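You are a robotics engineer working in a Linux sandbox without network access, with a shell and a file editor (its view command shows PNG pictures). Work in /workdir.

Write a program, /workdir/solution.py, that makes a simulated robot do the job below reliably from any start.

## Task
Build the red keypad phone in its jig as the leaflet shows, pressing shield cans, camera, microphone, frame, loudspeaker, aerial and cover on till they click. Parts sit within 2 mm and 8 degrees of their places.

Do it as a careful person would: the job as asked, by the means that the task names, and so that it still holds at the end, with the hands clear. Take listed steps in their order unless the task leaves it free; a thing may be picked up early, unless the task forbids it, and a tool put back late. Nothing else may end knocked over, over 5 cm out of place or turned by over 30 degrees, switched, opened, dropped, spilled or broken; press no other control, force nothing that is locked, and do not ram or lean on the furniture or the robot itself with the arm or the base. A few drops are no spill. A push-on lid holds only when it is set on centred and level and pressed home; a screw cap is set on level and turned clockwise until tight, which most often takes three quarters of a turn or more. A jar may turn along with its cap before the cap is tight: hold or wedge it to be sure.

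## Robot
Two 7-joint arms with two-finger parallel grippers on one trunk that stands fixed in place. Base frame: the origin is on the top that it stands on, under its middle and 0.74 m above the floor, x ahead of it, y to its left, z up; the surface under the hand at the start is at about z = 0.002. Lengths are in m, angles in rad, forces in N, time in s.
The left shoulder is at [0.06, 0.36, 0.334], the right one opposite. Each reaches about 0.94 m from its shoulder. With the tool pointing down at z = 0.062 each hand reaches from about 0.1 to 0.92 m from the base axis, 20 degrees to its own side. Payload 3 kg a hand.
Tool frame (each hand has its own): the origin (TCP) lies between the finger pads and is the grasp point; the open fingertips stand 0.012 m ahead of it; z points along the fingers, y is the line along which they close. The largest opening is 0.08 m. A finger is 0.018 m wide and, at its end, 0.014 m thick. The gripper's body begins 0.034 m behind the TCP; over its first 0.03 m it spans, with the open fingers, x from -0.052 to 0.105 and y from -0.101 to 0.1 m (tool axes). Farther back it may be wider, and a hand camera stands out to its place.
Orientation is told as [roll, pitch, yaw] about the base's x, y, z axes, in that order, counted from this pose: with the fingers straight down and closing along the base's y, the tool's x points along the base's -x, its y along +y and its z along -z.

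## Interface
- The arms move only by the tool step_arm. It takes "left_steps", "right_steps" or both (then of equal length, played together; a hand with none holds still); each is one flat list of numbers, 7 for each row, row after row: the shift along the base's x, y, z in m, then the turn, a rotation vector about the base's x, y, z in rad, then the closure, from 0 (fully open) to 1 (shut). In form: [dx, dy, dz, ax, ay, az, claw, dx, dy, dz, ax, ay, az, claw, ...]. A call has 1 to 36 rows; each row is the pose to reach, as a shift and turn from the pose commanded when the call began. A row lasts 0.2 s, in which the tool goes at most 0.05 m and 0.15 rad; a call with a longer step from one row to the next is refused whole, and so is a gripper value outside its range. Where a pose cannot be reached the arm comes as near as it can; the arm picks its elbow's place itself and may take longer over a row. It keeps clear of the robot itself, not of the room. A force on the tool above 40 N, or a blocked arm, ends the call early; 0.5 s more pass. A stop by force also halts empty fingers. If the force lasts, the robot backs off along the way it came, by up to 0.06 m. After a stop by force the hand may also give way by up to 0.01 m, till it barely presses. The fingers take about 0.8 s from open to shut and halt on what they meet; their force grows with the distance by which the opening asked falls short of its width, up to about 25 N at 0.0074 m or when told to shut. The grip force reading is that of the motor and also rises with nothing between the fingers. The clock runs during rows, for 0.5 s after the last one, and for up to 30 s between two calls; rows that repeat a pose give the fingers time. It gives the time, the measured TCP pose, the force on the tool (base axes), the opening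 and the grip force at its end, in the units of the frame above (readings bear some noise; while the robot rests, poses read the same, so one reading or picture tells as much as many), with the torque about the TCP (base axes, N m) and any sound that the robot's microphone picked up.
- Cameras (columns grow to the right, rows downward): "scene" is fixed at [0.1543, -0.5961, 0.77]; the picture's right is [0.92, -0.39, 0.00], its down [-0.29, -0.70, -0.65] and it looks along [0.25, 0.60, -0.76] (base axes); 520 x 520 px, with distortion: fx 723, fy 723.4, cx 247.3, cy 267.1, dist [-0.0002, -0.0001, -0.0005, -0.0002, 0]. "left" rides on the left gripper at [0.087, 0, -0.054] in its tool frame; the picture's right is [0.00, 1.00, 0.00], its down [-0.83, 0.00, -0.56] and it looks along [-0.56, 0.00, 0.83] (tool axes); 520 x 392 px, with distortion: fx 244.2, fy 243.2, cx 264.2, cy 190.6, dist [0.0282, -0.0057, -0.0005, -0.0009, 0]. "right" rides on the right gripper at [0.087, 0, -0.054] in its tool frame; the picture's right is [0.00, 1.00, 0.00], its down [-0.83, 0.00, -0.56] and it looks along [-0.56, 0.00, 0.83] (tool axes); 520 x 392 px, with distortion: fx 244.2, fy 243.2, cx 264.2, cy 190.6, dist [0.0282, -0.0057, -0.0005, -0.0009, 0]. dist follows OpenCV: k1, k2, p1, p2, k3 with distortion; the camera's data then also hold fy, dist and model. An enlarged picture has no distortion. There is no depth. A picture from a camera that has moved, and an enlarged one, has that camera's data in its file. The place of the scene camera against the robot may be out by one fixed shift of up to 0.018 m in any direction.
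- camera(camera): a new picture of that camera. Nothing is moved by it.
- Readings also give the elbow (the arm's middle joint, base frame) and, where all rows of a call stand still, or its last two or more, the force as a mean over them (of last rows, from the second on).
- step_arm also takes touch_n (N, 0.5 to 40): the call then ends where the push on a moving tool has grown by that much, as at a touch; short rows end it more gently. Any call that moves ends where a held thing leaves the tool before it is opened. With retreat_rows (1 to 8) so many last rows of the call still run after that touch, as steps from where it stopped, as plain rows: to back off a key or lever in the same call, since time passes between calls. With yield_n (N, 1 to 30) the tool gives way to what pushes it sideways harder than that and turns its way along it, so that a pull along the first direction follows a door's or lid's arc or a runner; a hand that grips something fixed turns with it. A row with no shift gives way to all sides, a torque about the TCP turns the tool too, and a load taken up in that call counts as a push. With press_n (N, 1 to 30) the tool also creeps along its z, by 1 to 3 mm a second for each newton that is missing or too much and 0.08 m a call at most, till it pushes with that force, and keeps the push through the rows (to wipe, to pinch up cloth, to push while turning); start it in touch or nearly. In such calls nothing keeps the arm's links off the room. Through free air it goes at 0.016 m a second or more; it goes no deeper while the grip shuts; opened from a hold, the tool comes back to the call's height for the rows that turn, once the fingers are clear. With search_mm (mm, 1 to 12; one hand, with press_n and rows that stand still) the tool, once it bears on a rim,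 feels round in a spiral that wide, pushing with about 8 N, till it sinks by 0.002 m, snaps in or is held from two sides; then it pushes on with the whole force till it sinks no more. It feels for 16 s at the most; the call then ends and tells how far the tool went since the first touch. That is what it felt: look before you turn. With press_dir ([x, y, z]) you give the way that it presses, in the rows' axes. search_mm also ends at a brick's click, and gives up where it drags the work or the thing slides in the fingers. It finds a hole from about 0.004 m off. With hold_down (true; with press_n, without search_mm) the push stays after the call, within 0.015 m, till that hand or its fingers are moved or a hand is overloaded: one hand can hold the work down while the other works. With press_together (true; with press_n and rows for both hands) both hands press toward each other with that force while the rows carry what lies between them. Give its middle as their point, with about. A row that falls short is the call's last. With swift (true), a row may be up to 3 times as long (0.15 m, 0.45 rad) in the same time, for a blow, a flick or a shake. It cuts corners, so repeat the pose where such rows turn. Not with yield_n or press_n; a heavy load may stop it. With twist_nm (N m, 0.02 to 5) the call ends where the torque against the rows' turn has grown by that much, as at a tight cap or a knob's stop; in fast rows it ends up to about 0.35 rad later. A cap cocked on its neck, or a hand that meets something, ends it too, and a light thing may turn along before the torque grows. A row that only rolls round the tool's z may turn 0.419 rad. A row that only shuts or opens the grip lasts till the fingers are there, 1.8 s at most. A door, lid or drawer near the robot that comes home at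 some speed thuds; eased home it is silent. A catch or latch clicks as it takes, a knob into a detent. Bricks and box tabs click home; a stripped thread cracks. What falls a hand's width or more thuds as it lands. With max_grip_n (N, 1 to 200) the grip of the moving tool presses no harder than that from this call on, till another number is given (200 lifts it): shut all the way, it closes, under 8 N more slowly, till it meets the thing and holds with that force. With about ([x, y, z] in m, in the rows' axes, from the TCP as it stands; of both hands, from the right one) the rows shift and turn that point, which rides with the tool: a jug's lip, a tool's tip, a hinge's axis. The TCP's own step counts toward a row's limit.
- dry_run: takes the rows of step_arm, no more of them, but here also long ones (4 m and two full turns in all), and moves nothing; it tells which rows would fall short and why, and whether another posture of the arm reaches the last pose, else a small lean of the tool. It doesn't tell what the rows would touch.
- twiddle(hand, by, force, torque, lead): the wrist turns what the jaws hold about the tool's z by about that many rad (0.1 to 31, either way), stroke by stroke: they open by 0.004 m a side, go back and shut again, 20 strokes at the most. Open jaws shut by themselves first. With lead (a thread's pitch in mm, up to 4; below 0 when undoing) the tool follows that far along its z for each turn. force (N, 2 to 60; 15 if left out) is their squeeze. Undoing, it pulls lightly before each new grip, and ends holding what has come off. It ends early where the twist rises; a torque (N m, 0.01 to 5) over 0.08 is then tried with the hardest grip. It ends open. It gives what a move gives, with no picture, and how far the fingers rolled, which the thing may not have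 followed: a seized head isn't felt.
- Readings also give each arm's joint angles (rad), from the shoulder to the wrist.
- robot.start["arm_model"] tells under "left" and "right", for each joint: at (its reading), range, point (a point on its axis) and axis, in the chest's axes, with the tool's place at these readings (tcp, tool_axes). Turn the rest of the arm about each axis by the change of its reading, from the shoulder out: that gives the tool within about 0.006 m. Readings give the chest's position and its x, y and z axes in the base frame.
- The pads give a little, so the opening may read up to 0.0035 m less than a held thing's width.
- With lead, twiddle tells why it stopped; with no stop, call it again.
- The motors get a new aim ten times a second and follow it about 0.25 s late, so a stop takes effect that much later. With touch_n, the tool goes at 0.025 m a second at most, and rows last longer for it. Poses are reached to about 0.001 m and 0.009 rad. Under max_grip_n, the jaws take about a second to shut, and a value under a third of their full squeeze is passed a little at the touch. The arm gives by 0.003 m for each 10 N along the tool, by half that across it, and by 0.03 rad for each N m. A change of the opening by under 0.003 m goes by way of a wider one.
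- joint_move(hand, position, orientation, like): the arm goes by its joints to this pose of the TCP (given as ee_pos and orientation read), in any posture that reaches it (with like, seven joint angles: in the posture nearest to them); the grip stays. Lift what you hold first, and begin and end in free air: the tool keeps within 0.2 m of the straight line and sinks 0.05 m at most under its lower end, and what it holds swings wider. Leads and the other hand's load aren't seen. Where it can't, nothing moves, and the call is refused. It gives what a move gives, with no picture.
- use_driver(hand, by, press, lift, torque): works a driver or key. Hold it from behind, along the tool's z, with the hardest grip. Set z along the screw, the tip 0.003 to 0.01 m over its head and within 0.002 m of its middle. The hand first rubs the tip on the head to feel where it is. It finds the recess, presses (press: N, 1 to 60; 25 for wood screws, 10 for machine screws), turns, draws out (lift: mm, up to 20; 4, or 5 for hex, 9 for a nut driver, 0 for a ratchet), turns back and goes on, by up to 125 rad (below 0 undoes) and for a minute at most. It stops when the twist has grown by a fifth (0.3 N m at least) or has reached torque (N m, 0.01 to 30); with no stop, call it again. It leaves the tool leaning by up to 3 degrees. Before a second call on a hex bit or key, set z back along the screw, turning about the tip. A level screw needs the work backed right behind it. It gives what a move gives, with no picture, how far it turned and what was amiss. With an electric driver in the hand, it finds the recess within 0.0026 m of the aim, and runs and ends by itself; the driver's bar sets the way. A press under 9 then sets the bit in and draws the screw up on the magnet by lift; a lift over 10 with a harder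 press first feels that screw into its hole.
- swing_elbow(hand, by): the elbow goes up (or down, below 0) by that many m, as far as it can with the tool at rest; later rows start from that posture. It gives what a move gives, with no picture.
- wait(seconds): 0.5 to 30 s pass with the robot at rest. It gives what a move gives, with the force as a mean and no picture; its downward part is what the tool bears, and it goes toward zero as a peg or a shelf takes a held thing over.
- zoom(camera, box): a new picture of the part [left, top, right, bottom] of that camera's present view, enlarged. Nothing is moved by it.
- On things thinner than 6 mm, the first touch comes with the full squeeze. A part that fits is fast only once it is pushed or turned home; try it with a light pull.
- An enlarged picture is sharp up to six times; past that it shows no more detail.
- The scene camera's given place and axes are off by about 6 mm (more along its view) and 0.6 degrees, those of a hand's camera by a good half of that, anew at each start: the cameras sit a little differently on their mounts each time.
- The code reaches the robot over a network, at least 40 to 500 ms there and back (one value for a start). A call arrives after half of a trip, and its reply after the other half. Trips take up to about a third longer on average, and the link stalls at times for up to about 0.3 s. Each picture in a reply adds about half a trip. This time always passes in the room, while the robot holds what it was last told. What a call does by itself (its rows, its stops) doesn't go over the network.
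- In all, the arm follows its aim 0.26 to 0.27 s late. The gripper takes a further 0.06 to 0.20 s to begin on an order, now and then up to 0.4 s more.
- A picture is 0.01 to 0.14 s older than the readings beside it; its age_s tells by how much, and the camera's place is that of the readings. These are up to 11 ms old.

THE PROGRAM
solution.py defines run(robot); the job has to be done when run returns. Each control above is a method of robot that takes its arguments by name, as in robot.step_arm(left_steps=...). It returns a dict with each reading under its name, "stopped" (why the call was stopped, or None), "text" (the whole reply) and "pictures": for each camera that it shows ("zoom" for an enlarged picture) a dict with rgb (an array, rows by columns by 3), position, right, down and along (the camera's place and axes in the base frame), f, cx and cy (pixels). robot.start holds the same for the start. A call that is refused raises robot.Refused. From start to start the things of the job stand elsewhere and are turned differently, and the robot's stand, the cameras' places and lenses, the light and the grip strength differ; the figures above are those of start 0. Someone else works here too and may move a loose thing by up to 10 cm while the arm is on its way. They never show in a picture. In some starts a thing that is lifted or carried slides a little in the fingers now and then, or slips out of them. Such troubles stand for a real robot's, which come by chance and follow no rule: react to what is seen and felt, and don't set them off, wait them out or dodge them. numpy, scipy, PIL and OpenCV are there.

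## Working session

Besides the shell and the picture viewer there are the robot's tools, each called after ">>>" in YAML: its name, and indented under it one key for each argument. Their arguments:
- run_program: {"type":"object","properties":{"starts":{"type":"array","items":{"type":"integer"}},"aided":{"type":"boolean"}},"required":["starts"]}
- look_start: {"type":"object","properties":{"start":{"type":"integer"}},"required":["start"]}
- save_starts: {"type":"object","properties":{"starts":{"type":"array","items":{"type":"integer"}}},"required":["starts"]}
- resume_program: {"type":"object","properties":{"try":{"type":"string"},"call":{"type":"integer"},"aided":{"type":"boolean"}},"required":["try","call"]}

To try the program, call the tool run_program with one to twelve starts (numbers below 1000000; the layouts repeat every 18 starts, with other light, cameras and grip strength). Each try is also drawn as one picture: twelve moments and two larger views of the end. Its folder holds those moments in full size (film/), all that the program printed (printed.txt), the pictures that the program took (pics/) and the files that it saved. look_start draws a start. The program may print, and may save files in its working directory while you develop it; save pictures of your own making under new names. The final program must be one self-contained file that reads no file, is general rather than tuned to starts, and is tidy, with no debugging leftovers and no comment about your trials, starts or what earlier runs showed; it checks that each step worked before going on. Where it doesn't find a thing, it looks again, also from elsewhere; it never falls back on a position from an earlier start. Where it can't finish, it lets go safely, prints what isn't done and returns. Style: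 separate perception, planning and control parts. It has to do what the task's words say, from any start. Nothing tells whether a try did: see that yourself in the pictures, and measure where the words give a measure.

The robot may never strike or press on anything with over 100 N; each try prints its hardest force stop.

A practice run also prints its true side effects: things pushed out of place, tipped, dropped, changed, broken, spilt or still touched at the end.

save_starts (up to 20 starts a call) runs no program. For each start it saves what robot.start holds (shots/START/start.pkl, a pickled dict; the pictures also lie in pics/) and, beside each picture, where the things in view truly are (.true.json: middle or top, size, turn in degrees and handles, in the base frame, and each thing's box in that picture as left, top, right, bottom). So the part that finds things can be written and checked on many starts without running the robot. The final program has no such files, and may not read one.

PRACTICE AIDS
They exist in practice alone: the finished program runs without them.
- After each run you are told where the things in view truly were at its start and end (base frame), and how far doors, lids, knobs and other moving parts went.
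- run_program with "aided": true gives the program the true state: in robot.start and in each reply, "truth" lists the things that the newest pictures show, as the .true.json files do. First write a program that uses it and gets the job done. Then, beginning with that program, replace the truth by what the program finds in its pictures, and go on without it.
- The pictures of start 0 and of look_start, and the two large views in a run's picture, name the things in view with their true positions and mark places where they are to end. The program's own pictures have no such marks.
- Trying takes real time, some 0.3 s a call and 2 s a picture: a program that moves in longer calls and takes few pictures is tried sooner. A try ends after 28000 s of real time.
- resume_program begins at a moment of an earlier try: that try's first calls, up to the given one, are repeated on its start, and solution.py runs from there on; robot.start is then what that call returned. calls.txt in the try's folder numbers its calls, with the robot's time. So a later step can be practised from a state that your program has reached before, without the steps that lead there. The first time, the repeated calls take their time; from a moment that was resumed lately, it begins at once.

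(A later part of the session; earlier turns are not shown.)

```bash
cd /workdir && cat src/a_base.py src/b_parts.py src/e_kin.py
```

```text
"""Builds the red keypad phone in its jig.

Lengths are in millimetres and angles in radians; only the calls to the robot use metres.
Sections: geometry, part models, perception, planning, control, the job.
"""
import itertools
from dataclasses import dataclass, field, replace

import cv2
import numpy as np
from scipy.ndimage import binary_opening, distance_transform_edt, gaussian_filter1d, label, map_coordinates
from scipy.optimize import least_squares
from scipy.spatial.transform import Rotation

# ======================================================================================
# Geometry: poses are 4 x 4 matrices
# ======================================================================================

UP = np.array([0.0, 0.0, 1.0])
FINGERS_DOWN = np.diag([-1.0, 1.0, -1.0, 1.0])


def pose(position=(0, 0, 0), turn=(0, 0, 0)):
    """Pose from a position and a rotation vector."""
    T = np.eye(4)
    T[:3, :3] = cv2.Rodrigues(np.array(turn, float))[0]
    T[:3, 3] = position
    return T


def flat(x, y, z=0.0, yaw=0.0):
    return pose((x, y, z), (0, 0, yaw))


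def inverse(T):
    out = np.eye(4)
    out[:3, :3] = T[:3, :3].T
    out[:3, 3] = -T[:3, :3].T @ T[:3, 3]
    return out


def apply(T, points):
    return np.asarray(points, float) @ T[:3, :3].T + T[:3, 3]


def shifted(T, shift):
    """T moved along the base axes."""
    out = T.copy()
    out[:3, 3] += shift
    return out


def raised(T, height):
    return shifted(T, (0, 0, height))


def at_height(T, z):
    return raised(T, z - T[2, 3])


def rotvec(R):
    return Rotation.from_matrix(R[:3, :3]).as_rotvec()


def yaw_of(T):
    return np.arctan2(T[1, 0] - T[0, 1], T[0, 0] + T[1, 1])


def tilt_of(T):
    return np.arccos(np.clip(T[2, 2], -1, 1))


def levelled(T):
    return flat(*T[:3, 3], yaw_of(T))


def wrap(angle, period=2 * np.pi):
    return (angle + period / 2) % period - period / 2


def unit(v):
    return v / np.maximum(np.linalg.norm(v, axis=-1, keepdims=True), 1e-12)


def tool_down(x, y, z, yaw):
    return flat(x, y, z, yaw) @ FINGERS_DOWN


def between(A, B, share):
    """Pose on the straight way from A to B."""
    T = pose(turn=share * rotvec(B[:3, :3] @ A[:3, :3].T)) @ A
    T[:3, 3] = A[:3, 3] + share * (B[:3, 3] - A[:3, 3])
    return T


# ======================================================================================
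# The build, in the leaflet's order
# ======================================================================================

TABLE_TOP, MAT_TOP, TRAY_TOP = 0.0, 2.0, 6.0
ACROSS, ALONG = 0, 1  # the part's axis along which the fingers close


@dataclass
class Grip:
    axis: int
    tip: float  # height of the fingertips over the part's underside
    shifts: tuple = (0,)  # of the fingers along the gripped sides
    squeeze: float = 3.0


@dataclass
class Press:
    spot: tuple  # on the part
    axis: int
    force: float  # the most that it bears, in newtons


@dataclass(eq=False)
class Thing:
    name: str
    model: Model
    rest: float = MAT_TOP  # the usual height of its underside
    pose: np.ndarray = None
    leads: list = field(default_factory=list)  # further places where it may be

    @property
    def place(self):
        return self.pose


@dataclass(eq=False)
class Part(Thing):
    host: Thing = None
    seat: tuple = None  # in the host's frame
    grips: list = None
    press: Press = None
    tray: Thing = None
    fitted: bool = False
    failed_grasps: list = field(default_factory=list)

    @property
    def place(self):
        """Where it belongs."""
        fitted = isinstance(self.host, Part) and self.host.fitted
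        return levelled(self.host.pose if fitted else self.host.place) @ flat(*self.seat)


def phone_kit():
    """The jig, the two trays and the parts."""
    jig = Thing("jig", jig_model())
    wide, small = Thing("wide tray", tray_model(236)), Thing("small tray", tray_model(186))
    parts = []

    def add(name, model, tray, host, seat, grips, press=None, on_stand=13.1):
        parts.append(Part(name, model, on_stand if tray else MAT_TOP, None, [], host, seat, grips, press, tray))
        return parts[-1]

    spread = (0, -15, 15, -30, 30)
    shell = add("front shell", shell_model(), None, jig, (0, 0, 10), [Grip(ACROSS, 1.5, spread)])
    add("earpiece", earpiece_model(), small, shell, (0, 54.3, 1.7), [Grip(ACROSS, 0.6, (-4.8, 4.8))])
    add("display", display_model(), wide, shell, (0, 17.1, 1.9), [Grip(ALONG, 0.7), Grip(ACROSS, 0.5)])
    add("keypad", keypad_model(), wide, shell, (0, -38.5, 0.2), [Grip(ACROSS, 2.7), Grip(ALONG, 2.7)])
    board = add("circuit board", board_model(), wide, shell, (0, 0, 5.0), [Grip(ACROSS, -0.5, spread[:3])])
    add("small shield can", can_model(15, 13, 2.6), small, board, (13.5, 29, 1.1),
        [Grip(ALONG, 0.4), Grip(ACROSS, 0.4)], Press((0, 0, 2.4), ALONG, 14), on_stand=11.3)
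    add("large shield can", can_model(24, 20, 2.6), None, board, (-9, 29, 1.1),
        [Grip(ALONG, 0.5, (0, -5, 5)), Grip(ACROSS, 0.5, (0, -5, 5))], Press((0, 0, 2.4), ALONG, 14))
    add("microphone", microphone_model(), small, board, (14, -53, 1.1),
        [Grip(ACROSS, 0, (5, -5)), Grip(ALONG, 0, (5, -5))], Press((0, 0, 2.3), ACROSS, 12))
    add("camera", camera_model(), small, board, (0, 50, 1.1),
        [Grip(ACROSS, 1), Grip(ALONG, 1)], Press((0, 0, 5.7), ACROSS, 12))
    frame = add("inner frame", frame_model(), None, board, (0, 0, 1.1),
                [Grip(ACROSS, 2.5, spread)], Press((0, -1, 3.8), ACROSS, 18))
    add("aerial", aerial_model(), small, frame, (0, -54.7, 3.8),
        [Grip(ALONG, 1.6), Grip(ACROSS, 1.6)], Press((0, 0, 4.1), ACROSS, 5))
    add("vibration motor", motor_model(), small, frame, (15, 20, 3.8), [Grip(ALONG, 0.4)])
    add("loudspeaker", loudspeaker_model(), small, frame, (-8, 26, 3.8),
        [Grip(ALONG, 1.6), Grip(ACROSS, 1.6)], Press((0, 0, 5.3), ALONG, 10))
    add("SIM card", sim_model(), small, frame, (0, -22, 2.6),
        [Grip(ALONG, -1.2, squeeze=2), Grip(ACROSS, -3, squeeze=2)])
    add("torch", torch_model(), small, frame, (15.8, 53.9, 3.8), [Grip(ACROSS, 2.8), Grip(ALONG, 2.8)])
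    add("earphone jack", jack_model(), small, frame, (-14.5, 52.3, 3.8), [Grip(ACROSS, 2.5), Grip(ALONG, 2.5)])
    add("battery", battery_model(), None, frame, (0, -19.1, 3.8), [Grip(ACROSS, 3.3), Grip(ALONG, 3.3)])
    add("back cover", cover_model(), None, shell, (0, 0, 7.5),
        [Grip(ACROSS, 4, spread)], Press((0, 0, 10.7), ALONG, 25))
    return jig, [wide, small], parts


# ======================================================================================
# Planning: arm kinematics
# ======================================================================================


def turn_about(axis, angle):
    """Rotation matrices (n, 3, 3) about unit axes (n, 3) by angles (n)."""
    K = np.cross(np.eye(3), axis[..., None, :])
    s, c = np.sin(angle)[..., None, None], np.cos(angle)[..., None, None]
    return np.eye(3) + s * K + (1 - c) * (K @ K)


def angle_about(axis, a, b):
    """Angle about the axis that takes a to b; both stand square to it."""
    return np.arctan2(np.sum(axis * np.cross(a, b), -1), np.sum(a * b, -1))


class Kinematics:
    """Forward and closed-form inverse kinematics of one arm, from the robot's arm model."""

    def __init__(self, model, chest):
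        self.at = np.array(model["at"])
        self.limits = np.array(model["range"])
        self.axes = unit(np.array(model["axis"]))
        self.points = apply(chest, 1000 * np.array(model["point"]))
        self.axes = self.axes @ chest[:3, :3].T
        self.tool = np.eye(4)
        self.tool[:3, :3] = Rotation.from_matrix(np.array(model["tool_axes"]).T).as_matrix()
        self.tool[:3, 3] = 1000 * np.array(model["tcp"])
        self.tool = chest @ self.tool
        shoulder, upper, elbow, wrist, _, flange = self.points[1:]
        self.shoulder = shoulder
        self.upper_arm, self.forearm = np.linalg.norm(elbow - shoulder), np.linalg.norm(wrist - elbow)
        along = self.tool[:3, 2]
        self.wrist_back = (self.tool[:3, 3] - wrist) @ along
        aside = self.tool[:3, 3] - wrist - self.wrist_back * along
        self.wrist_aside = np.linalg.norm(aside)
        upper_axis = unit(upper - shoulder)
        fore_axis = self.axes[4] * np.sign(self.axes[4] @ (elbow - wrist))
        self.upper_offset = np.arccos(upper_axis @ unit(elbow - shoulder))
        self.fore_offset = np.arccos(fore_axis @ unit(elbow - wrist))
        plane = np.cross(fore_axis, shoulder - wrist)
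        natural = [upper_axis, plane, fore_axis, np.cross(along, aside), along]
        self.signs = [np.sign(a @ b) for a, b in zip(self.axes[2:], natural)]

    def forward(self, q):
        """Joint points (n, 7, 3), joint axes (n, 7, 3) and tool poses (n, 4, 4) for angles (n, 7)."""
        q = np.atleast_2d(q)
        R, t = np.tile(np.eye(3), (len(q), 1, 1)), np.zeros((len(q), 3))
        points, axes = [], []
        for i in range(7):
            points.append(R @ self.points[i] + t)
            axes.append(R @ self.axes[i])
            R = turn_about(axes[i], q[:, i] - self.at[i]) @ R
            t = points[i] - R @ self.points[i]
        tools = np.tile(np.eye(4), (len(q), 1, 1))
        tools[:, :3, :3], tools[:, :3, 3] = R @ self.tool[:3, :3], R @ self.tool[:3, 3] + t
        return np.stack(points, 1), np.stack(axes, 1), tools

    def postures(self, T, steps=120):
        """All joint angles (n, 7) within the limits that reach T, sampled round the tool's axis."""
        phi = np.tile(np.linspace(0, 2 * np.pi, steps, endpoint=False), 4)[:, None]
        branch = np.tile(np.repeat([1.0, -1.0], steps), 2)[:, None]
        flip = np.repeat([1.0, -1.0], 2 * steps)[:, None]
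        along = np.broadcast_to(T[:3, 2], (len(phi), 3))
        aside = np.cos(phi) * T[:3, 0] + np.sin(phi) * T[:3, 1]
        wrist = T[:3, 3] - self.wrist_back * along - self.wrist_aside * aside
        span = np.linalg.norm(self.shoulder - wrist, axis=1, keepdims=True)
        back = (self.shoulder - wrist) / span
        a, b = self.upper_arm, self.forearm
        with np.errstate(invalid="ignore"):
            at_wrist = np.arccos((b * b + span**2 - a * a) / (2 * b * span)) + self.fore_offset
            at_shoulder = np.arccos((a * a + span**2 - b * b) / (2 * a * span)) + self.upper_offset
            u, v = np.sum(back * aside, 1, keepdims=True), np.sum(back * along, 1, keepdims=True)
            lean = np.arctan2(v, u) + branch * np.arccos(np.cos(at_wrist) / np.hypot(u, v))
        fore = np.cos(lean) * aside + np.sin(lean) * along
        plane = unit(np.cross(fore, back))
        upper = -np.cos(at_shoulder) * back + np.sin(at_shoulder) * np.cross(back, plane)
        wanted = [s * w for s, w in zip(self.signs, [upper, plane, fore, np.cross(along, aside), along])]
        wanted = [flip * unit(np.cross(self.axes[0], upper))] + wanted + [T[:3, 0]]
        held = list(self.axes[1:]) + [self.tool[:3, 0]]
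        R, q = np.tile(np.eye(3), (len(phi), 1, 1)), np.zeros((len(phi), 7))
        for i in range(7):
            axis = R @ self.axes[i]
            angle = angle_about(axis, R @ held[i], wanted[i])
            R = turn_about(axis, angle) @ R
            middle = self.limits[i].mean()
            q[:, i] = middle + wrap(self.at[i] + angle - middle)
        return q[self.joint_room(q) > 0]

    def joint_room(self, q):
        """How far the joint nearest to a limit stands from it."""
        return np.minimum(q - self.limits[:, 0], self.limits[:, 1] - q).min(-1)
```

```bash
cd /workdir && cat src/f_plan.py src/f_task.py
```

```text
# ======================================================================================
# Planning: keeping clear. Arms are balls; all clearances are counted beyond a margin.
# ======================================================================================

TIP = 12.3  # from the TCP to the fingertips
TRAVEL_HEIGHT = 55.0  # of the TCP: the fingertips then clear all that lies flat on the bench
ROOM_MARGIN, SELF_MARGIN = 3.0, 30.0
HAND_BALLS = np.array([(0, y, -68, 34) for y in (-68, -34, 0, 34, 68)]
                      + [(x, y, -46, 12) for x in (-16, 16) for y in (-89, 89)]
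                      + [(86, 0, -62, 24), (55, 0, -88, 20), (0, 0, -125, 50), (0, 0, -165, 50), (0, 0, -235, 50)])
FINGER_BALLS = np.array([(0, y, z, r) for y in (-44, 0, 44) for z, r in ((-24, 16), (0, 11))])
NOBODY = np.array([[[0, 0, 1e4, 0]]])


class Room:
    """The walls, and a height map of what stands tall on the bench."""

    CELL = 5.0
    CORNER = np.array([50.0, -800.0, 0.0])
    SHAPE = (150, 360, 76)

    def __init__(self):
        self.ground = np.moveaxis(np.indices(self.SHAPE[:2]), 0, -1) * self.CELL + self.CORNER[:2]
        self.far_wall = self.left_wall = self.heights = self.distances = None

    def furnish(self, far_wall, left_wall, heights):
        self.far_wall, self.left_wall, self.heights = far_wall, left_wall, heights
        free = np.arange(self.SHAPE[2]) * self.CELL >= heights[..., None]
        self.distances = (distance_transform_edt(free) - 0.5) * self.CELL

    def distance(self, points):
        cells = np.moveaxis((points - self.CORNER) / self.CELL, -1, 0)
        things = map_coordinates(self.distances, cells, order=1, mode="nearest")
        return np.minimum(things, np.minimum(self.far_wall - points[..., 0], self.left_wall - points[..., 1]))


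def gaps(a, b):
    """Least distance between two sets of balls (n, k, 4), for each of the n postures."""
    apart = np.linalg.norm(a[:, :, None, :3] - b[:, None, :, :3], axis=-1)
    return (apart - a[:, :, None, 3] - b[:, None, :, 3]).min((1, 2))


class Planner:
    """Chooses postures for one arm, and ways between them."""

    def __init__(self, kinematics, room, mast):
        self.kinematics, self.room = kinematics, room
        x, y, top = kinematics.shoulder
        self.stand = np.array([(x, y, top - depth, 72 if depth > 200 else 58) for depth in range(0, 330, 40)]
                              + [(*mast[:2] + [shift, 0], z, 30) for z in range(20, 700, 45) for shift in (0, 30)])[None]
        self.other = NOBODY
        self.load = np.zeros((0, 4))
        self.random = np.random.default_rng(0)

    def carry(self, points=()):
        """Takes account of a load, given by points in the tool's frame."""
        self.load = np.array([(*point, 5) for point in points]).reshape(-1, 4)

    def balls(self, q):
        """Balls (n, k, 4) of the upper arm, of the forearm with the hand, and of the fingers; and the tool poses."""
        points, axes, tools = self.kinematics.forward(q)
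        shoulder, upper, elbow, wrist = (points[:, i] for i in (1, 2, 3, 4))

        def ball(centre, radius):
            return np.c_[centre, np.full(len(centre), radius)]

        def carried(local):
            centres = np.einsum("nij,kj->nki", tools[:, :3, :3], local[:, :3]) + tools[:, None, :3, 3]
            return np.dstack([centres, np.tile(local[:, 3], (len(tools), 1))])

        inner = [ball(joint + side * axes[:, i], 62) for joint, i in ((shoulder, 1), (elbow, 3)) for side in (-60, 60)]
        inner += [ball(shoulder + share * (upper - shoulder), 62) for share in (0.4, 0.7)]
        outer = [ball(wrist + share * (elbow - wrist), 60) for share in (0, 0.55, 0.75)]
        outer += [ball(wrist + share * (elbow - wrist) - 72 * axes[:, 5], 52) for share in (0, 0.25)]
        outer = np.concatenate([np.stack(outer, 1), carried(HAND_BALLS)], axis=1)
        return np.stack(inner, 1), outer, carried(np.vstack([FINGER_BALLS, self.load])), tools

    def body(self, q):
        return np.concatenate([*self.balls(q)[:3], self.stand[:, :9]], axis=1)

    def clearance(self, q):
        """Clearances (n, 2) from the room and from the robot itself, and the tool poses."""
        inner, outer, fingers, tools = self.balls(q)
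        whole = np.concatenate([inner, outer, fingers], axis=1)
        room = (self.room.distance(whole[..., :3]) - np.where(whole[..., 3] > 40, 1.15, 1) * whole[..., 3]).min(1)
        room = np.minimum(room, (outer[..., 2] - outer[..., 3]).min(1) - 17)
        hand = np.concatenate([outer[:, 5:], fingers], axis=1)
        own = [gaps(whole[:, 6:], self.stand), gaps(hand, inner[:, [0, 1, 4, 5]]) + 15,
               gaps(inner[:, 2:], self.stand[:, 9:]), gaps(whole, self.other)]
        return np.c_[room - ROOM_MARGIN, np.min(own, axis=0) - SELF_MARGIN], tools

    def postures(self, T):
        """The clear postures that reach T, and how awkward each is."""
        q = self.kinematics.postures(T)
        joint_room = self.kinematics.joint_room(q)
        q, joint_room = q[joint_room > 0.03], joint_room[joint_room > 0.03]
        if not len(q):
            return q, np.zeros(0)
        clear = self.clearance(q)[0].min(1)
        elbow = self.kinematics.forward(q)[0][:, 3] - self.kinematics.shoulder
        outward = unit((T[:3, 3] - self.kinematics.shoulder) * [1, 1, 0])
        cost = (np.abs(np.cross(outward, elbow)[:, 2]) / 100 + np.maximum(60 - elbow[:, 2], 0) / 50
                + 4 * np.maximum(1 - joint_room / 0.25, 0) ** 2 + 4 * np.maximum(1 - clear / 35, 0) ** 2
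                + 0.5 * np.abs(q[:, 4]) + np.maximum(np.abs(q[:, 2]) - 0.8, 0))
        return q[clear > 0], cost[clear > 0]

    def rate(self, poses):
        """Postures for the first pose from which the others follow by short moves, and the cost of each."""
        q, cost = self.postures(poses[-1])
        for T in poses[-2::-1]:
            if not len(q):
                break
            before, own = self.postures(T)
            step = np.abs(before[:, None] - q).max(-1)
            onward = np.where(step < 0.45, cost + 3 * step, np.inf).min(1)
            q, cost = before[onward < np.inf], ((own + onward) / 2)[onward < np.inf]
        return q, cost

    def effort(self, poses):
        return self.rate(poses)[1].min(initial=np.inf)

    def is_free(self, start, goal, stray, berth):
        """Whether turning the joints evenly keeps clear, stays high, and keeps near the straight line.

        Away from its ends, the way gives the room a berth.
        """
        turn = np.abs(goal - start).max()
        shares = np.linspace(0, 1, int(turn / 0.025) + 3)[:, None]
        clear, tools = self.clearance(start + shares * (goal - start))
        path = tools[:, :3, 3]
        off_line = np.linalg.norm(path - path[0] - shares * (path[-1] - path[0]), axis=1)
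        wanted = np.minimum(clear[0] + 2 * berth * turn * shares, clear[-1] + 2 * berth * turn * (1 - shares))
        return (np.all(clear > np.minimum(wanted, [berth, 0]) - 1) and off_line.max() < stray
                and path[:, 2].min() > max(min(path[0, 2], path[-1, 2]) - 40, min(TRAVEL_HEIGHT, *path[[0, -1], 2]) - 4)
                and (-tools[:, 2, 2]).min() > min(-tools[0, 2, 2], -tools[-1, 2, 2], 0.8) - 0.1)

    def route(self, start, goal, spread, berth, depth=3):
        """Postures that lead to the goal, found by putting in halfway postures; None where there are none."""
        if self.is_free(start, goal, 60 + spread, berth):
            return [goal]
        if not depth:
            return None
        middle = (start + goal) / 2
        first, halfway, last = self.kinematics.forward([start, middle, goal])[2]
        spot = (first[:2, 3] + last[:2, 3] + 2 * halfway[:2, 3]) / 4 + self.random.normal(0, spread, 2)
        height = max((first[2, 3] + last[2, 3]) / 2, TRAVEL_HEIGHT + 4) + abs(self.random.normal(0, 1.5 * spread))
        q, cost = self.postures(tool_down(*spot, height, yaw_of(halfway @ FINGERS_DOWN)))
        if not len(q):
            return None
        via = q[np.argmin(np.linalg.norm(q - middle, axis=1) + 0.15 * cost)]
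        there = self.route(start, via, spread / 2, berth, depth - 1)
        onward = there and self.route(via, goal, spread / 2, berth, depth - 1)
        return onward and there + onward

    def routes(self, start, poses):
        """Ways to the first of the poses, the likeliest first."""
        goals, cost = self.rate(poses)
        cost = cost + 0.6 * np.linalg.norm(goals - start, axis=1)
        for _ in range(4):
            if not np.isfinite(cost).any():
                return
            goal = goals[cost.argmin()]
            for berth, spread in itertools.product((20, 0), np.r_[0, np.geomspace(10, 160, 24)]):
                way = self.route(start, goal, spread, berth)
                if way:
                    yield way
                    break
            cost[np.abs(goals - goal).max(1) < 0.3] = np.inf
# ======================================================================================
# Planning: grasps
# ======================================================================================

FULL_OPENING = 80.2
SPARE = 5.0  # by which the open fingers are wider than the part


def tip_line(x):
    """How far ahead of the TCP the rounded fingertip reaches, across its width."""
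    return TIP - np.interp(np.abs(x), [5.8, 7.3, 8.8], [0, 1, 2.5])


def finger_points(narrow, wide):
    """The undersides of both fingertips, over a range of openings, in the tool's frame."""
    x = np.linspace(-8.8, 8.8, 19)
    y = np.arange(narrow / 2, wide / 2 + 14.2, 0.7)
    x, y = (grid.ravel() for grid in np.meshgrid(x, np.r_[-y, y]))
    return np.c_[x, y, tip_line(x)]


def depth_in(things, ground, points):
    """How deep the deepest of the points lies under the top of the things or the ground; negative if clear."""
    depth = np.max(ground.height_at(points) - points[:, 2])
    for model, T in things:
        if np.linalg.norm(T[:2, 3] - points[0, :2]) < model.radius + 130:
            local = apply(inverse(T), points)
            depth = max(depth, np.max(model.height_at(local) - local[:, 2]))
    return depth


def backed(T, distance):
    return shifted(T, -distance * T[:3, 2])


def hover(T):
    return at_height(backed(T, 10), max(TRAVEL_HEIGHT, T[2, 3] + 15))


def levelled_tool(T):
    return levelled(T @ FINGERS_DOWN) @ FINGERS_DOWN


def turned_about(point, turn):
    return pose(point) @ pose(turn=turn) @ pose(-np.array(point))


@dataclass
class Grasp:
    grip: Grip
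    width: float
    opening: float
    turn: float  # by which a symmetric part is taken round
    hold: np.ndarray  # the tool's pose on the turned part, once that is in the fingers
    skew: np.ndarray  # from there to the tool's pose while the fingers close
    cost: float
    hand: object = None

    @property
    def squeeze(self):
        """By how much the opening asked for falls short of the width; the fingers are never told to shut."""
        return min(self.grip.squeeze, self.width - 4.3)

    def tool_at(self, T):
        return T @ flat(0, 0, 0, self.turn) @ self.hold @ self.skew


def grasps(part, leaning):
    """All ways to lay the fingers on a part, with how much each is disliked.

    Skewed ones keep the hand's body off a thing beside the part. Leaning ones only serve to lay it elsewhere.
    """
    symmetry = part.model.symmetry or 8
    for (rank, grip), step, flip in itertools.product(enumerate(part.grips), range(symmetry), (0, np.pi)):
        width, turn = part.model.size[grip.axis], 2 * np.pi * step / symmetry
        yaw = flip + (np.pi / 2 if grip.axis == ACROSS else 0)
        for shift in grip.shifts:
            hold = tool_down(*((0, shift) if grip.axis == ACROSS else (shift, 0)), grip.tip + TIP, yaw)
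            dislike = (abs(shift) - abs(grip.shifts[0])) / 10
            dislike += 0 if leaning else 3 * rank + 5 * bool(step and part.tray)
            yield Grasp(grip, width, width + SPARE, turn, hold, np.eye(4), dislike)
            for side, roll in itertools.product((-1, 1), (0, 0.05, 0.1)) if part.model.radius > 60 else ():
                skew = turned_about((0, 0, TIP), (side * roll, 0, 0)) @ pose((0, side * (37.5 - width / 2), 0))
                yield Grasp(grip, width, FULL_OPENING, turn, hold, skew, dislike + 2 + 20 * roll)
        for lean in np.radians([-45, -30, -15, 15, 30, 45]) if leaning else ():
            corner = np.array([-5.5 * np.sign(lean), 0, TIP])
            hold = tool_down(0, 0, -3, yaw) @ pose(turn=(0, lean, 0)) @ pose(-corner)
            yield Grasp(grip, width, width + SPARE + 1, turn, hold, np.eye(4), 1 + 4 * abs(lean))


def pad_contact(model, axis, tool):
    """The area of the pad that meets less of the part; the tool's pose is in the part's frame."""
    length, height = model.size[1 - axis], model.patches[0].z
    sides = np.mgrid[-1:1:2j, -length / 2 + 0.25:length / 2:0.5, 0.1:height:0.2].reshape(3, 2, -1).T
    sides[..., 0] *= model.size[axis] / 2
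    x, _, z = apply(inverse(tool), sides[..., [axis, 1 - axis, 2]]).T
    return 0.1 * np.sum((np.abs(x) < 8.8) & (z < tip_line(x)) & (z > -5.3), axis=1).min()


def make_room(part, grasp, T, things, ground):
    """Raises the grasp until the fingers clear all round the part at T. False if too little is left to hold."""
    tool = grasp.tool_at(T)
    depth = depth_in(things, ground, apply(tool, finger_points(grasp.width, grasp.opening + 1)))
    lift = max(0, depth + (0.25 if part.model.patches[0].z > 2 else -0.3))
    grasp.hold = raised(grasp.hold, lift / T[2, 2])
    contact = pad_contact(part.model, grasp.grip.axis, grasp.hold @ grasp.skew)
    wanted = min(part.model.size[1 - grasp.grip.axis], 14) * min(part.model.patches[0].z, 2.2)
    grasp.cost += 0.3 * lift + 8 * max(0, 1 - contact / wanted)
    grasp.cost += sum(4 for failed in part.failed_grasps if np.abs(failed - tool)[:3, :3].max() < 0.2)
    return contact > 0.45 * wanted


def release_pose(part, grasp, held, T, things, ground):
    """Where the tool lets go of a part that is to lie at T; held is the part's pose in the tool's frame."""
    exact = T @ inverse(held)
    turn = rotvec(exact @ inverse(levelled_tool(exact)))
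    limit = 0.35 if part.model.radius > 20 or tilt_of(grasp.hold @ FINGERS_DOWN) > 0.1 else 0.0
    tool = pose(turn=turn * min(1, limit / (np.linalg.norm(turn) + 1e-9))) @ levelled_tool(exact)
    tool = shifted(tool, T[:3, 3] - (tool @ held)[:3, 3])
    outline = part.model.patches[0].outline
    sag = T[2, 3] - apply(tool @ held, np.c_[outline, 0 * outline[:, 0]])[:, 2].min()
    depth = depth_in(things, ground, apply(tool, finger_points(grasp.width, grasp.width + SPARE)))
    return raised(tool, max(depth, sag - 0.5) + 0.5)


def best_grasp(part, start, goal, hands, things, ground, leaning=False):
    """The cheapest grasp that takes the part from start to goal; None if there is none. The goal may be None."""
    best, bound = None, 30.0
    for grasp in sorted(grasps(part, leaning), key=lambda grasp: grasp.cost):
        if grasp.cost >= bound or not make_room(part, grasp, start, things, ground):
            continue
        stops = [grasp.tool_at(start)]
        if goal is not None:
            stops.append(release_pose(part, grasp, inverse(grasp.hold), goal, things, ground))
            grasp.cost += 0.6 * ((stops[1] @ inverse(grasp.hold))[2, 3] - goal[2, 3])
        for hand in hands:
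            cost = grasp.cost + hand.reluctance
            for tool in stops:
                cost += hand.planner.effort([hover(tool), tool]) if cost < bound else 0
            if cost < bound:
                best, bound = replace(grasp, hand=hand, cost=cost), cost
    return best


def free_places(part, near, things, ground, room):
    """Poses on the bare blue mat with room for the part and the fingers, the nearest first."""
    bare = ground.blue_mat & (room.distance(ground.points) > 15)
    for model, T in things:
        bare &= ~covers(model, T, ground.points, 3)
    half = part.model.size[:2] / 2 + np.where(part.model.size[:2] < 80, 22, 4)
    patch = np.mgrid[-1:1:13j, -1:1:13j, 0:1].reshape(3, -1).T * [*half, 0]
    spots = ground.points[::6, ::6][bare[::6, ::6]]
    for spot in spots[np.argsort(np.linalg.norm(spots - near[:3, 3], axis=1))]:
        for turn in (0, np.pi / 2, -np.pi / 2, np.pi):
            T = flat(*spot, yaw_of(near) + turn)
            if bare[ground.cell_of(apply(T, patch))].all():
                yield T


# ======================================================================================
# Planning: where to look from, and where to wait
# ======================================================================================

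STATION_HEIGHT = 340.0
STATIONS = [(130, -30), (130, 250), (-70, 250), (-70, -310), (130, -310), (-70, -30)]  # from the jig's middle


def camera_at(position, yaw, pitch=0.0):
    T = flat(0, 0, 0, yaw) @ pose(turn=(0, pitch, 0)) @ FINGERS_DOWN
    return shifted(T, position - apply(T, NOMINAL_MOUNT[:3, 3]))


def cheapest(options):
    """Of (cost, hand, tool pose) options, the hand and pose that are best once the arm's effort is added."""
    best, bound = None, np.inf
    for cost, hand, T in sorted(options, key=lambda option: option[0]):
        if cost < bound:
            cost += hand.planner.effort([T])
            if cost < bound:
                best, bound = (hand, T), cost
    return best


def station(hands, x, y):
    """A hand and its pose for a wide look down on the spot."""
    options = []
    for hand, dx, yaw in itertools.product(hands, (0, 30, -40), (0, -0.45, 0.45)):
        T = camera_at(np.array([x + dx, y, STATION_HEIGHT]), yaw, 0.42)
        far = np.linalg.norm(T[:2, 3] - hand.planner.kinematics.shoulder[:2])
        options.append((abs(dx) / 30 + 2 * abs(yaw) + min(hand.reluctance, 1) + far / 300, hand, T))
    return cheapest(options)


def vantage(hand, point, yaw, height, slant):
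    """A pose from which the camera sees the point from about this height and angle to the vertical."""
    options = []
    for turn, lower, tip in itertools.product((0, -0.5, 0.5, -1, 1, -1.6, 1.6, np.pi), (0, 0.2), (0, -0.2, 0.25)):
        back = np.array([np.cos(yaw + turn), np.sin(yaw + turn), 0]) * np.tan(slant + tip)
        T = camera_at(point + height * (1 - lower) * (UP - back), yaw + turn)
        if T[2, 3] > TRAVEL_HEIGHT - 1:
            options.append((2 * abs(turn) + 8 * lower + 8 * abs(tip), hand, T))
    best = cheapest(options)


def calibration_poses(hand, jig):
    """Near and far looks at the jig from many sides."""
    towards = jig.pose[:3, 3] - hand.planner.kinematics.shoulder
    poses = []
    for i, turn in enumerate(np.linspace(-2.5, 2.5, 11)):
        yaw = np.arctan2(towards[1], towards[0]) + turn
        for height, slant in [(205, 0.17), (115, 0.65)][::1 if i % 2 else -1]:
            back = np.array([np.cos(yaw), np.sin(yaw), 0]) * np.tan(slant)
            T = camera_at(jig.pose[:3, 3] + height * (UP - back), yaw)
            if hand.planner.effort([T]) < 9:
                poses.append(T)
                break
    return poses


def parking_pose(hand):
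    x, y, _ = hand.planner.kinematics.shoulder
    options = [(-2 * angle, hand, tool_down(x + 320 * np.cos(angle), y + np.sign(y) * 320 * np.sin(angle), 430,
                                           np.sign(y) * angle)) for angle in np.radians([60, 45, 30, 15, 0, -15])]
    best = cheapest(options)
```

```bash
cd /workdir && cat src/g_hand.py
```

```text
# ======================================================================================
# Control
# ======================================================================================

BLOCKED = 6.0  # newtons against the fingers where they should be free


class Trouble(Exception):
    """A step did not work; the job looks again and tries anew."""


class Link:
    """Makes the calls to the robot, and keeps the latest readings and what was heard."""

    def __init__(self, robot):
        self.robot, self.reply, self.sounds = robot, robot.start, []

    def call(self, control, **arguments):
        reply = getattr(self.robot, control)(**arguments)
        self.sounds += [sound.strip() for sound in (reply.get("heard") or "").split(",") if sound]
        if "clock" in reply and "left_ee_pos" in reply:
            self.reply = reply
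        return reply


class Hand:
    """One arm with its gripper and camera."""

    def __init__(self, side, link, room):
        self.side, self.link = side, link
        chest = np.eye(4)
        chest[:3, :3] = Rotation.from_matrix(np.array(link.reply["chest axes"]).T).as_matrix()
        chest[:3, 3] = 1000 * np.array(link.reply["chest position"])
        self.planner = Planner(Kinematics(link.reply["arm_model"][side], chest), room, chest[:3, 3])
        self.eye = Eye()
        self.asked_opening = FULL_OPENING
        self.reluctance = 0.0  # to use this hand rather than the other
        self.swaying = False

    def reading(self, name):
        return np.array(self.link.reply[f"{self.side}_{name}"])

    @property
    def joints(self):
        return self.reading("joint angles")

    @property
    def tool(self):
        turn = Rotation.from_euler("xyz", self.reading("orientation")).as_rotvec()
        return pose(1000 * self.reading("ee_pos"), turn) @ FINGERS_DOWN

    @property
    def yaw(self):
        return yaw_of(self.tool @ FINGERS_DOWN)

    @property
    def opening(self):
        return 1000 * float(self.reading("width"))

    @property
    def push(self):
        return float(self.reading("contact_force")[2])

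    def rows(self, shifts, openings=None, **options):
        """Runs rows of shifts from the present pose, without turning."""
        openings = np.broadcast_to(self.asked_opening if openings is None else openings, len(shifts))
        rows = np.c_[np.array(shifts) / 1000, np.zeros((len(shifts), 3)), np.clip(1 - openings / FULL_OPENING, 0, 1)]
        self.asked_opening = openings[-1]
        return self.link.call("step_arm", **{f"{self.side}_steps": rows.ravel().tolist()}, **options)["stopped"]

    def shift(self, shift, pace=45.0, **options):
        """Moves in a straight line, by the pace in each row. Tells why it stopped, if it did."""
        count = int(np.linalg.norm(shift) / pace) + 1
        return self.rows(np.arange(1, count + 1)[:, None] / count * np.array(shift), **options)

    def set_opening(self, opening, rows=1):
        if abs(opening - self.asked_opening) > 0.5:
            self.rows(np.zeros((rows, 3)), np.linspace(self.opening, min(opening, FULL_OPENING), rows + 1)[1:])

    def move_joints(self, T, like):
        """One even turn of the joints. False if the robot refuses it."""
        orientation = Rotation.from_matrix((T @ FINGERS_DOWN)[:3, :3]).as_euler("xyz")
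        try:
            reply = self.link.call("joint_move", hand=self.side, position=(T[:3, 3] / 1000).tolist(),
                                   orientation=orientation.tolist(), like=np.array(like).tolist())
        except self.link.robot.Refused as refusal:
            log("refused", refusal)
            return False
        if reply["stopped"]:
            raise Trouble(reply["stopped"])
        return True

    def move_near(self, T):
        """A short move that keeps the arm's posture."""
        self.swaying = False
        if not self.move_joints(T, self.joints):
            stopped = self.shift(T[:3, 3] - self.tool[:3, 3], pace=5)
            if stopped:
                raise Trouble(stopped)

    def rise(self):
        if self.tool[2, 3] < TRAVEL_HEIGHT - 6:
            self.move_near(at_height(self.tool, TRAVEL_HEIGHT))

    def follow(self, start, goal, T, splits=3):
        """Turns the joints evenly to the goal, where the tool is at T. What is refused whole is tried in halves."""
        if self.move_joints(T, goal):
            return True
        middle = (start + goal) / 2
        halfway = self.planner.kinematics.forward(middle)[2][0]
        return splits and self.follow(start, middle, halfway, splits - 1) and self.follow(middle, goal, T, splits - 1)

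    def go(self, *poses):
        """Travels to the first pose, in a posture from which the others can be reached."""
        if np.abs(poses[0] - self.tool)[:3, :3].max() < 0.1 and np.linalg.norm(poses[0][:3, 3] - self.tool[:3, 3]) < 2:
            return
        self.rise()
        self.swaying = True
        for _ in range(3):
            start = self.joints
            for way in self.planner.routes(start, poses):
                tools = list(self.planner.kinematics.forward(way[:-1])[2]) if len(way) > 1 else []
                if all(self.follow(self.joints, q, T) for T, q in zip(tools + [poses[0]], way)):
                    return
                if np.abs(self.joints - start).max() > 0.05:
                    break
            else:
                break
        raise Trouble(f"the {self.side} hand finds no way")

    def settle(self, T, sideways, upward):
        """Moves to a near pose, anew until the arm happens to land within the tolerances."""
        for attempt in range(7):
            if attempt:
                self.move_near(raised(T, 2.5))
            self.move_near(T)
            if self.push > BLOCKED:
                raise Trouble(f"the {self.side} hand meets something")
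            within = np.array([sideways, sideways, upward]) + 0.03 * attempt
            if np.all(np.abs(self.tool - T)[:3, 3] < within + 0.2) and np.all(np.abs(self.steady_tool() - T)[:3, 3] < within):
                return

    def steady_tool(self):
        return self.zoom(PICTURE / 2, 6).tool

    def holds(self, width, squeeze):
        return width - squeeze + 0.7 < self.opening < width + 2.5 and self.reading("grasp_force") > 1.5

    def let_go(self):
        """Whatever went before: sets down what the fingers hold, and rises."""
        if len(self.planner.load) and self.reading("grasp_force") > 1.5:
            self.shift((0, 0, TIP - self.tool[2, 3]), pace=4, touch_n=3)
        self.planner.carry()
        if self.tool[2, 3] < TRAVEL_HEIGHT - 6:
            self.set_opening(min(self.opening + 4, FULL_OPENING))
            self.shift((0, 0, TRAVEL_HEIGHT - self.tool[2, 3]), pace=10)

    def press(self, most):
        """Presses down in small steps until a click is heard or the force is reached. Tells whether it clicked."""
        heard = len(self.link.sounds)
        self.link.call("wait", seconds=0.5)
        idle = self.push
        for _ in range(20):
            self.rows([(0, 0, -0.45), (0, 0, -0.9), (0, 0, -0.9), (0, 0, -0.9)])
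            log("    press z %.2f F %.1f" % (self.tool[2, 3] - TIP, self.push - idle), self.link.sounds[heard:])
            if "snap" in self.link.sounds[heard:] or self.push - idle > most - 2:
                break
        return "snap" in self.link.sounds[heard:]

    def zoom(self, middle, power):
        if self.swaying:
            self.link.call("wait", seconds=0.5)
            self.swaying = False
        half = PICTURE / 2 / power
        middle = np.clip(middle, half, PICTURE - half)
        box = np.clip(np.r_[middle - half, middle + half], 0, np.tile(PICTURE, 2))
        picture = self.link.call("zoom", camera=self.side, box=box.tolist())["pictures"]["zoom"]
        if power == 1:
            self.eye.balance(picture["rgb"])
        return View(picture, self.eye, self.eye.tool_pose(picture, self.tool), self.opening)

    def look(self, point, radius):
        """A picture of a ball round the point."""
        local = apply(inverse(self.tool @ self.eye.mount), point)
        middle = PICTURE / 2 + NOMINAL_FOCAL * local[:2] / local[2]
        return self.zoom(middle, np.clip(PICTURE[1] / 2 * local[2] / NOMINAL_FOCAL / (radius + 0.03 * local[2]), 1.05, 6))

    def overview(self):
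        """The whole picture, and four enlarged ones that cover the bench below."""
        return self.zoom(PICTURE / 2, 1), [self.zoom(np.array(middle), 2.6)
                                           for middle in itertools.product((166, 358), (76, 218))]


class Arms:
    """Both hands. One works while the other waits out of the way."""

    def __init__(self, link, room):
        self.hands = [Hand(side, link, room) for side in ("left", "right")]
        self.unfit = []

    def other(self, hand):
        return self.hands[hand is self.hands[0]]

    def free(self):
        """The hands, for planning as if each had the bench to itself."""
        for hand in self.hands:
            hand.planner.other = NOBODY
        return self.hands

    def park(self, hand):
        other = self.other(hand)
        hand.planner.other = other.planner.body(other.joints)
        T = parking_pose(hand)
        if T is not None and np.linalg.norm(T[:3, 3] - hand.tool[:3, 3]) > 20:
            hand.go(T)

    def use(self, hand):
        other = self.other(hand)
        if hand.reluctance or not other.reluctance:
            self.park(other)
        hand.planner.other = other.planner.body(other.joints)
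        hand.reluctance, other.reluctance = 0.0, 1.5 + 20 * (other in self.unfit)
        return hand
```

```bash
cd /workdir && cat src/h_job.py
```

```text
# ======================================================================================
# The job
# ======================================================================================

WALLS = (425.0, 525.0)  # the far and the left wall are no nearer than this to the jig's middle
LEAFLET = 170.0  # nor is the leaflet's foot
CLICK_RISE = 1.5  # a part lies this much higher before it has clicked


class Builder:
    def __init__(self, robot):
        self.link, self.room, self.bench = Link(robot), Room(), Bench()
        self.arms = Arms(self.link, self.room)

    # ---------------------------------------------------------------- looking round

    def assume_room(self, far_wall, left_wall, leaflet):
        slope = LEAFLET_SLOPE * (self.room.ground[..., 0] - leaflet)
        self.room.furnish(far_wall, left_wall, np.clip(slope, 0, TALLEST))

    def overview(self, x, y):
        """A wide picture and a function that makes the sheet of the enlarged ones; None where no hand gets there."""
        choice = station(self.arms.free(), x, y)
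        if choice is None:
            return None
        hand = self.arms.use(choice[0])
        hand.set_opening(FULL_OPENING)
        hand.go(choice[1])
        return hand.overview()

    @staticmethod
    def sheet(tiles):
        return Sheet(tiles, tiles[0].camera[:3, 3] + [10, 0, 0], np.array([220, 300]), 0.55)

    def survey(self):
        """Finds the jig, looks at the whole bench, calibrates the cameras, and finds all that lies there."""
        left, right = (hand.tool[1, 3] for hand in self.arms.hands)
        for hand in self.arms.hands:
            hand.shift((min(0, 400 - hand.tool[0, 3]), 0, 380 - hand.tool[2, 3]))
        self.assume_room(690, max(left + 150, 530), 430)
        looks = []
        for aside in (50, -200, 250, 50):
            look = self.overview(250, (left + right) / 2 + aside)
            looks += [look] if look else []
            if look and self.bench.find_jig([self.sheet(look[1])]):
                break
        else:
            raise Trouble("the jig is not to be seen")
        x, y = self.bench.jig.pose[:2, 3]
        self.assume_room(x + WALLS[0], y + WALLS[1], x + LEAFLET)
        looks += filter(None, [self.overview(x + dx, y + dy) for dx, dy in STATIONS[:-1]])
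        for hand in sorted(self.arms.hands, key=lambda hand: hand.reluctance):
            self.calibrate(hand)
        self.bench.take_stock([self.sheet(tiles) for _, tiles in looks])
        self.bench.ground = Ground([wide for wide, _ in looks])
        heights = self.bench.ground.tall_things(self.bench.things(), self.room.ground)
        self.room.furnish(x + WALLS[0], y + WALLS[1], heights)
        return True

    def calibrate(self, hand):
        jig = self.bench.jig
        self.arms.free()
        poses, views = calibration_poses(hand, jig), []
        for T in poses if len(poses) > 2 else []:
            self.arms.use(hand).go(T)
            if not len(hand.eye.blues):
                hand.zoom(PICTURE / 2, 1)
            views.append(hand.look(jig.pose[:3, 3] + 10 * UP, 75))
        result = calibrate(jig.model, jig.pose, views) if views else None
        log("calibrated", hand.side, len(views), result and (desc(result.pose), "sup %.2f" % result.support), (inverse(NOMINAL_MOUNT) @ hand.eye.mount)[:3, 3], 1000 * rotvec(inverse(NOMINAL_MOUNT) @ hand.eye.mount), "%.4f" % hand.eye.focal_gain, np.std(hand.eye.differences or [[0]], axis=0)[:3])
        keep("calibration_" + hand.side, views, jig=jig.pose)
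        if result and result.support > 0.5:
            jig.pose = result.pose
        else:
            self.arms.unfit.append(hand)
            hand.reluctance += 20

    def search(self, part):
        """Looks for a part that is not where it was thought to be: near there first, then everywhere."""
        middle = self.bench.jig.pose[:2, 3]
        near = middle if part.pose is None else part.pose[:2, 3]
        sheets = []
        for spot in sorted(middle + np.array(STATIONS), key=lambda spot: np.linalg.norm(spot - near)):
            look = self.overview(*spot)
            if look:
                sheets.insert(0, self.sheet(look[1]))
                if self.bench.find_part(part, sheets[:1], 0.5):
                    return
        if not self.bench.find_part(part, sheets, 0.2):
            raise Trouble(f"the {part.name} is not to be seen")

    # ---------------------------------------------------------------- measuring

    def look_down(self, hand, point, yaw):
        T = vantage(hand, point, yaw, 205, 0.17)
        if T is None:
            raise Trouble(f"the {hand.side} hand cannot look there")
        hand.go(T)

    @staticmethod
    def look_at(hand, part, T, spare=3.0):
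        return hand.look(apply(T, (0, 0, part.model.size[2] / 2)), min(1.1 * part.model.radius + spare, 70 + spare))

    def pin_down(self, part, hand, yaw):
        """Measures a loose part from two sides. Returns the pictures; None if it lies elsewhere."""
        model, thought = part.model, part.pose
        hand.set_opening(FULL_OPENING)
        self.look_down(hand, thought[:3, 3], yaw)
        views = [self.look_at(hand, part, thought, 14)]
        leads = sightings(model, [close_sheet(views[0], model, thought, 16)], thought[2, 3])
        log("   steep", ["%.2f" % score for score, _ in leads], leads and desc(inverse(thought) @ leads[0][1]))
        if leads and leads[0][0] > 0.12:
            T = model.turned_to(leads[0][1], yaw_of(thought))
            side_view = vantage(hand, T[:3, 3], yaw, 115, 0.7)
            if side_view is None:
                raise Trouble(f"the {hand.side} hand cannot look at the {part.name}")
            hand.go(side_view)
            views.append(self.look_at(hand, part, T, 10))
            cover = self.bench.neighbours(part, T)
            result = measure(model, T, views, cover)
            log("   found", desc(result.pose), "sup %.2f like %.2f" % (result.support, result.likeness))
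            keep("found_" + part.name, views, T=T, result=result.pose)
            if result.score > 0.4:
                T = laid_flat(model, result.pose, views, (part.rest, TABLE_TOP, MAT_TOP, TRAY_TOP), cover)
                part.pose = model.turned_to(T, yaw_of(thought))
                return views
        else:
            keep("missing_" + part.name, views, T=thought)
        if part.leads:
            part.pose = part.leads.pop(0)
        else:
            self.search(part)
        return None

    def inspect(self, hand, part, with_hosts):
        """Measures a part that has been let go at its place."""
        near, wide = [], []
        hand.rise()
        hand.set_opening(FULL_OPENING)
        for steep in (False, True):
            if steep:
                self.look_down(hand, part.place[:3, 3], hand.yaw)
            near.append(self.look_at(hand, part, part.place, 6))
            if with_hosts:
                wide.append(hand.look(raised(self.bench.jig.pose, 20)[:3, 3], 62) if part.model.radius < 60 else near[-1])
        part.pose = None
        if with_hosts:
            self.bench.measure_hosts(wide)
        result = measure(part.model, part.place, near[::-1], self.bench.neighbours(part, part.place))
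        part.pose = result.pose
        off = inverse(part.place) @ part.model.turned_to(part.pose, yaw_of(part.place))
        log("   RESULT", part.name, off[:3, 3], np.degrees(rotvec(off)), "misfit %.2f %.2f" % misfit(part), "sup %.2f like %.2f" % (result.support, result.likeness))
        keep("set_" + part.name, near + wide, place=part.place, result=result.pose, cover=[(p.name, p.pose) for p in self.bench.parts if p.fitted])
        if result.score < 0.3:
            part.pose = part.place
            raise Trouble(f"the {part.name} is not seen at its place")
        return wide

    def in_hand(self, hand, part, held):
        """The part's pose in the tool's frame."""
        view = self.look_at(hand, part, hand.tool @ held)
        result = measure_held(part.model, view, held)
        log("   held", (inverse(held) @ result.pose)[:3, 3], np.degrees(rotvec(inverse(held) @ result.pose)), "sup %.2f" % result.support, "w %.2f" % hand.opening)
        keep("held_" + part.name, [view], held=held, result=result.pose)
        return result.pose

    # ---------------------------------------------------------------- handling

    def pick(self, part, grasp):
        """Grips and lifts the part; returns its pose in the tool's frame."""
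        hand, tool = grasp.hand, grasp.tool_at(part.pose)
        part.failed_grasps.append(tool)
        hand.go(hover(tool), tool)
        hand.set_opening(grasp.opening)
        hand.move_near(backed(tool, 8))
        hand.settle(tool, 0.6, 0.3 if part.model.patches[0].z < 4.2 else 0.6)
        view = self.look_at(hand, part, part.pose)
        cover = self.bench.neighbours(part, part.pose)
        last = fit(part.model, part.pose, [view], 1.5, LEVEL, cover, part.pose)
        log("   before grip", (inverse(part.pose) @ last.pose)[:3, 3], "sup %.2f" % last.support, "F %.1f" % hand.push)
        if last.support < 0.4 or apart(last.pose, part.pose) > 1.6:
            keep("moved_" + part.name, [view], T=part.pose)
            raise Trouble(f"the {part.name} has moved")
        lying = last.pose
        held = inverse(grasp.hold) if grasp.opening > 80 else inverse(view.tool) @ lying @ flat(0, 0, 0, grasp.turn)
        hand.set_opening(grasp.width - grasp.squeeze, rows=8)
        hand.move_near(backed(hand.tool, 10))
        if not hand.holds(grasp.width, grasp.squeeze):
            raise Trouble(f"the {part.name} is not in the fingers")
        hand.planner.carry(part.model.rim(held)[::4])
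        if part.tray and lying[2, 3] > 10 and not covers(self.bench.jig.model, self.bench.jig.pose, lying[:3, 3]):
            self.bench.stands.append((part.model, at_height(levelled(lying), 13.3 - part.model.size[2])))
        return held

    def lay(self, part, grasp, held, goal):
        """Carries the part to the goal and lets it go."""
        hand, things = grasp.hand, self.bench.things(but=[part])

        def release():
            return release_pose(part, grasp, held, goal, things, self.bench.ground)

        try:
            hand.rise()
            held = self.in_hand(hand, part, held)
            hand.go(hover(release()), release())
            hand.move_near(raised(release(), 5))
            held = self.in_hand(hand, part, held)
            hand.settle(release(), 0.3, 0.5)
            log("   release at", (inverse(goal) @ release() @ held)[:3, 3], "F %.1f" % hand.push)
        finally:
            part.pose = hand.tool @ held @ flat(0, 0, 0, -grasp.turn)
        hand.set_opening(grasp.width + SPARE - 1)
        hand.planner.carry()
        hand.move_near(raised(hand.tool, 12))

    def carry(self, part, grasp, goal):
        """Takes the part to the goal. If that fails while it is still in the fingers, it is laid back."""
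        origin = part.pose @ flat(0, 0, 0, grasp.turn)
        held = self.pick(part, grasp)
        try:
            self.lay(part, grasp, held, goal)
        except Trouble:
            if grasp.hand.holds(grasp.width, grasp.squeeze):
                self.lay(part, grasp, held, origin)
            raise
        part.failed_grasps.pop()

    def plan(self, part, goal, leaning=False):
        return best_grasp(part, part.pose, goal, self.arms.free(), self.bench.things(but=[part]), self.bench.ground, leaning)

    def plan_aside(self, part):
        """A grasp and a free place on the mat from which the part can be fitted."""
        things, ground, tried = self.bench.things(but=[part]), self.bench.ground, []
        if self.plan(part, None, leaning=True):
            for goal in free_places(part, part.place, self.bench.things(), ground, self.room):
                if len(tried) > 24:
                    break
                if all(apart(goal, T) > 50 or abs(wrap(yaw_of(goal) - yaw_of(T))) > 1 for T in tried):
                    tried.append(goal)
                    onward = best_grasp(part, goal, part.place, self.arms.free(), things, ground)
                    grasp = onward and self.plan(part, goal, leaning=True)
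                    if grasp:
                        return grasp, goal
        return None, None

    def move(self, part, aside=False):
        """Takes the part to its place, or else to the mat. Returns the hand if it has gone to its place."""
        views = None
        for _ in range(8):
            if part.pose is None:
                self.search(part)
            grasp, goal = None if aside else self.plan(part, part.place), part.place
            direct = grasp is not None
            if not direct:
                grasp, goal = self.plan_aside(part)
            log("  plan", part.name, desc(part.pose), "direct" if direct else "aside", grasp and (grasp.hand.side, grasp.grip.axis, "cost %.1f open %.0f turn %.0f" % (grasp.cost, grasp.opening, np.degrees(grasp.turn)), desc(grasp.hold @ grasp.skew @ FINGERS_DOWN)))
            if views and not grasp:
                raise Trouble(f"there is no way to grip the {part.name}")
            if views and grasp.hand.eye is views[0].eye:
                self.arms.use(grasp.hand)
                self.carry(part, grasp, goal)
                return grasp.hand if direct else None
            views = self.pin_down(part, *self.onlooker(part, grasp))
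        raise Trouble(f"the {part.name} cannot be pinned down")

    def onlooker(self, part, grasp):
        """The hand that is to measure the part, and its yaw."""
        if grasp:
            return self.arms.use(grasp.hand), yaw_of(grasp.tool_at(part.pose) @ FINGERS_DOWN)
        options = [(hand.reluctance, hand, vantage(hand, part.pose[:3, 3], 0.0, 115, 0.7)) for hand in self.arms.free()]
        choice = cheapest([option for option in options if option[2] is not None])
        if choice is None:
            raise Trouble(f"the {part.name} is out of reach")
        return self.arms.use(choice[0]), yaw_of(choice[1] @ FINGERS_DOWN)

    def press(self, part):
        """Presses the part home with the shut fingers. Tells whether it clicked."""
        spot = raised(part.place, CLICK_RISE) @ pose(part.press.spot)
        yaw = np.pi / 2 if part.press.axis == ACROSS else 0
        hand, T = cheapest([(hand.reluctance + abs(wrap(yaw_of(spot) + yaw + flip - hand.yaw)) / 3, hand,
                             spot @ tool_down(0, 0, TIP + 1.2, yaw + flip))
                            for hand in self.arms.free() for flip in (0, np.pi)])
        self.arms.use(hand).go(hover(T), T)
        hand.set_opening(0)
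        hand.move_near(T)
        clicked = hand.press(part.press.force)
        hand.shift((0, 0, 8), pace=4)
        return hand, clicked

    def install(self, part):
        """One try at getting the part into its place. True once it is there."""
        if part.pose is None:
            self.search(part)
        blocker = self.bench.blocker(part)
        if blocker:
            self.move(blocker, aside=True)
            return False
        heard = len(self.link.sounds)
        hand = self.move(part)
        if hand is None:
            return False
        self.inspect(hand, part, with_hosts=not part.press)
        sideways, up = misfit(part)
        if sideways > 1.2 or up > 1.3 + CLICK_RISE * bool(part.press):
            raise Trouble(f"the {part.name} has not gone into its place")
        if part.press:
            clicked = "snap" in self.link.sounds[heard:]
            if not clicked:
                hand, clicked = self.press(part)
            self.inspect(hand, part, with_hosts=True)
            if not clicked:
                raise Trouble(f"the {part.name} has not clicked")
        part.fitted = True
        if part.model.radius > 60:
            part.pose = at_height(levelled(part.pose), part.place[2, 3])
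        return True

    def attempt(self, step, *arguments):
        """Runs a step. If it runs into trouble, the hands let go and the result is None."""
        try:
            return step(*arguments)
        except Trouble as trouble:
            print(trouble)
            for hand in self.arms.hands:
                hand.let_go()
            return None

    def build(self):
        for part in self.bench.loose():
            log("==", part.name, "clock", self.link.reply["clock"])
            if not any(self.attempt(self.install, part) for _ in range(6)):
                return

    def finish(self):
        for hand in self.arms.hands:
            self.attempt(self.arms.park, hand)
        missing = [part.name for part in self.bench.loose()]
        print("Not fitted: " + ", ".join(missing) if missing else "The phone is built.")
        log("sounds", self.link.sounds, "clock", self.link.reply["clock"])


def run(robot):
    builder = Builder(robot)
    if builder.attempt(builder.survey):
        builder.build()
    builder.finish()
```

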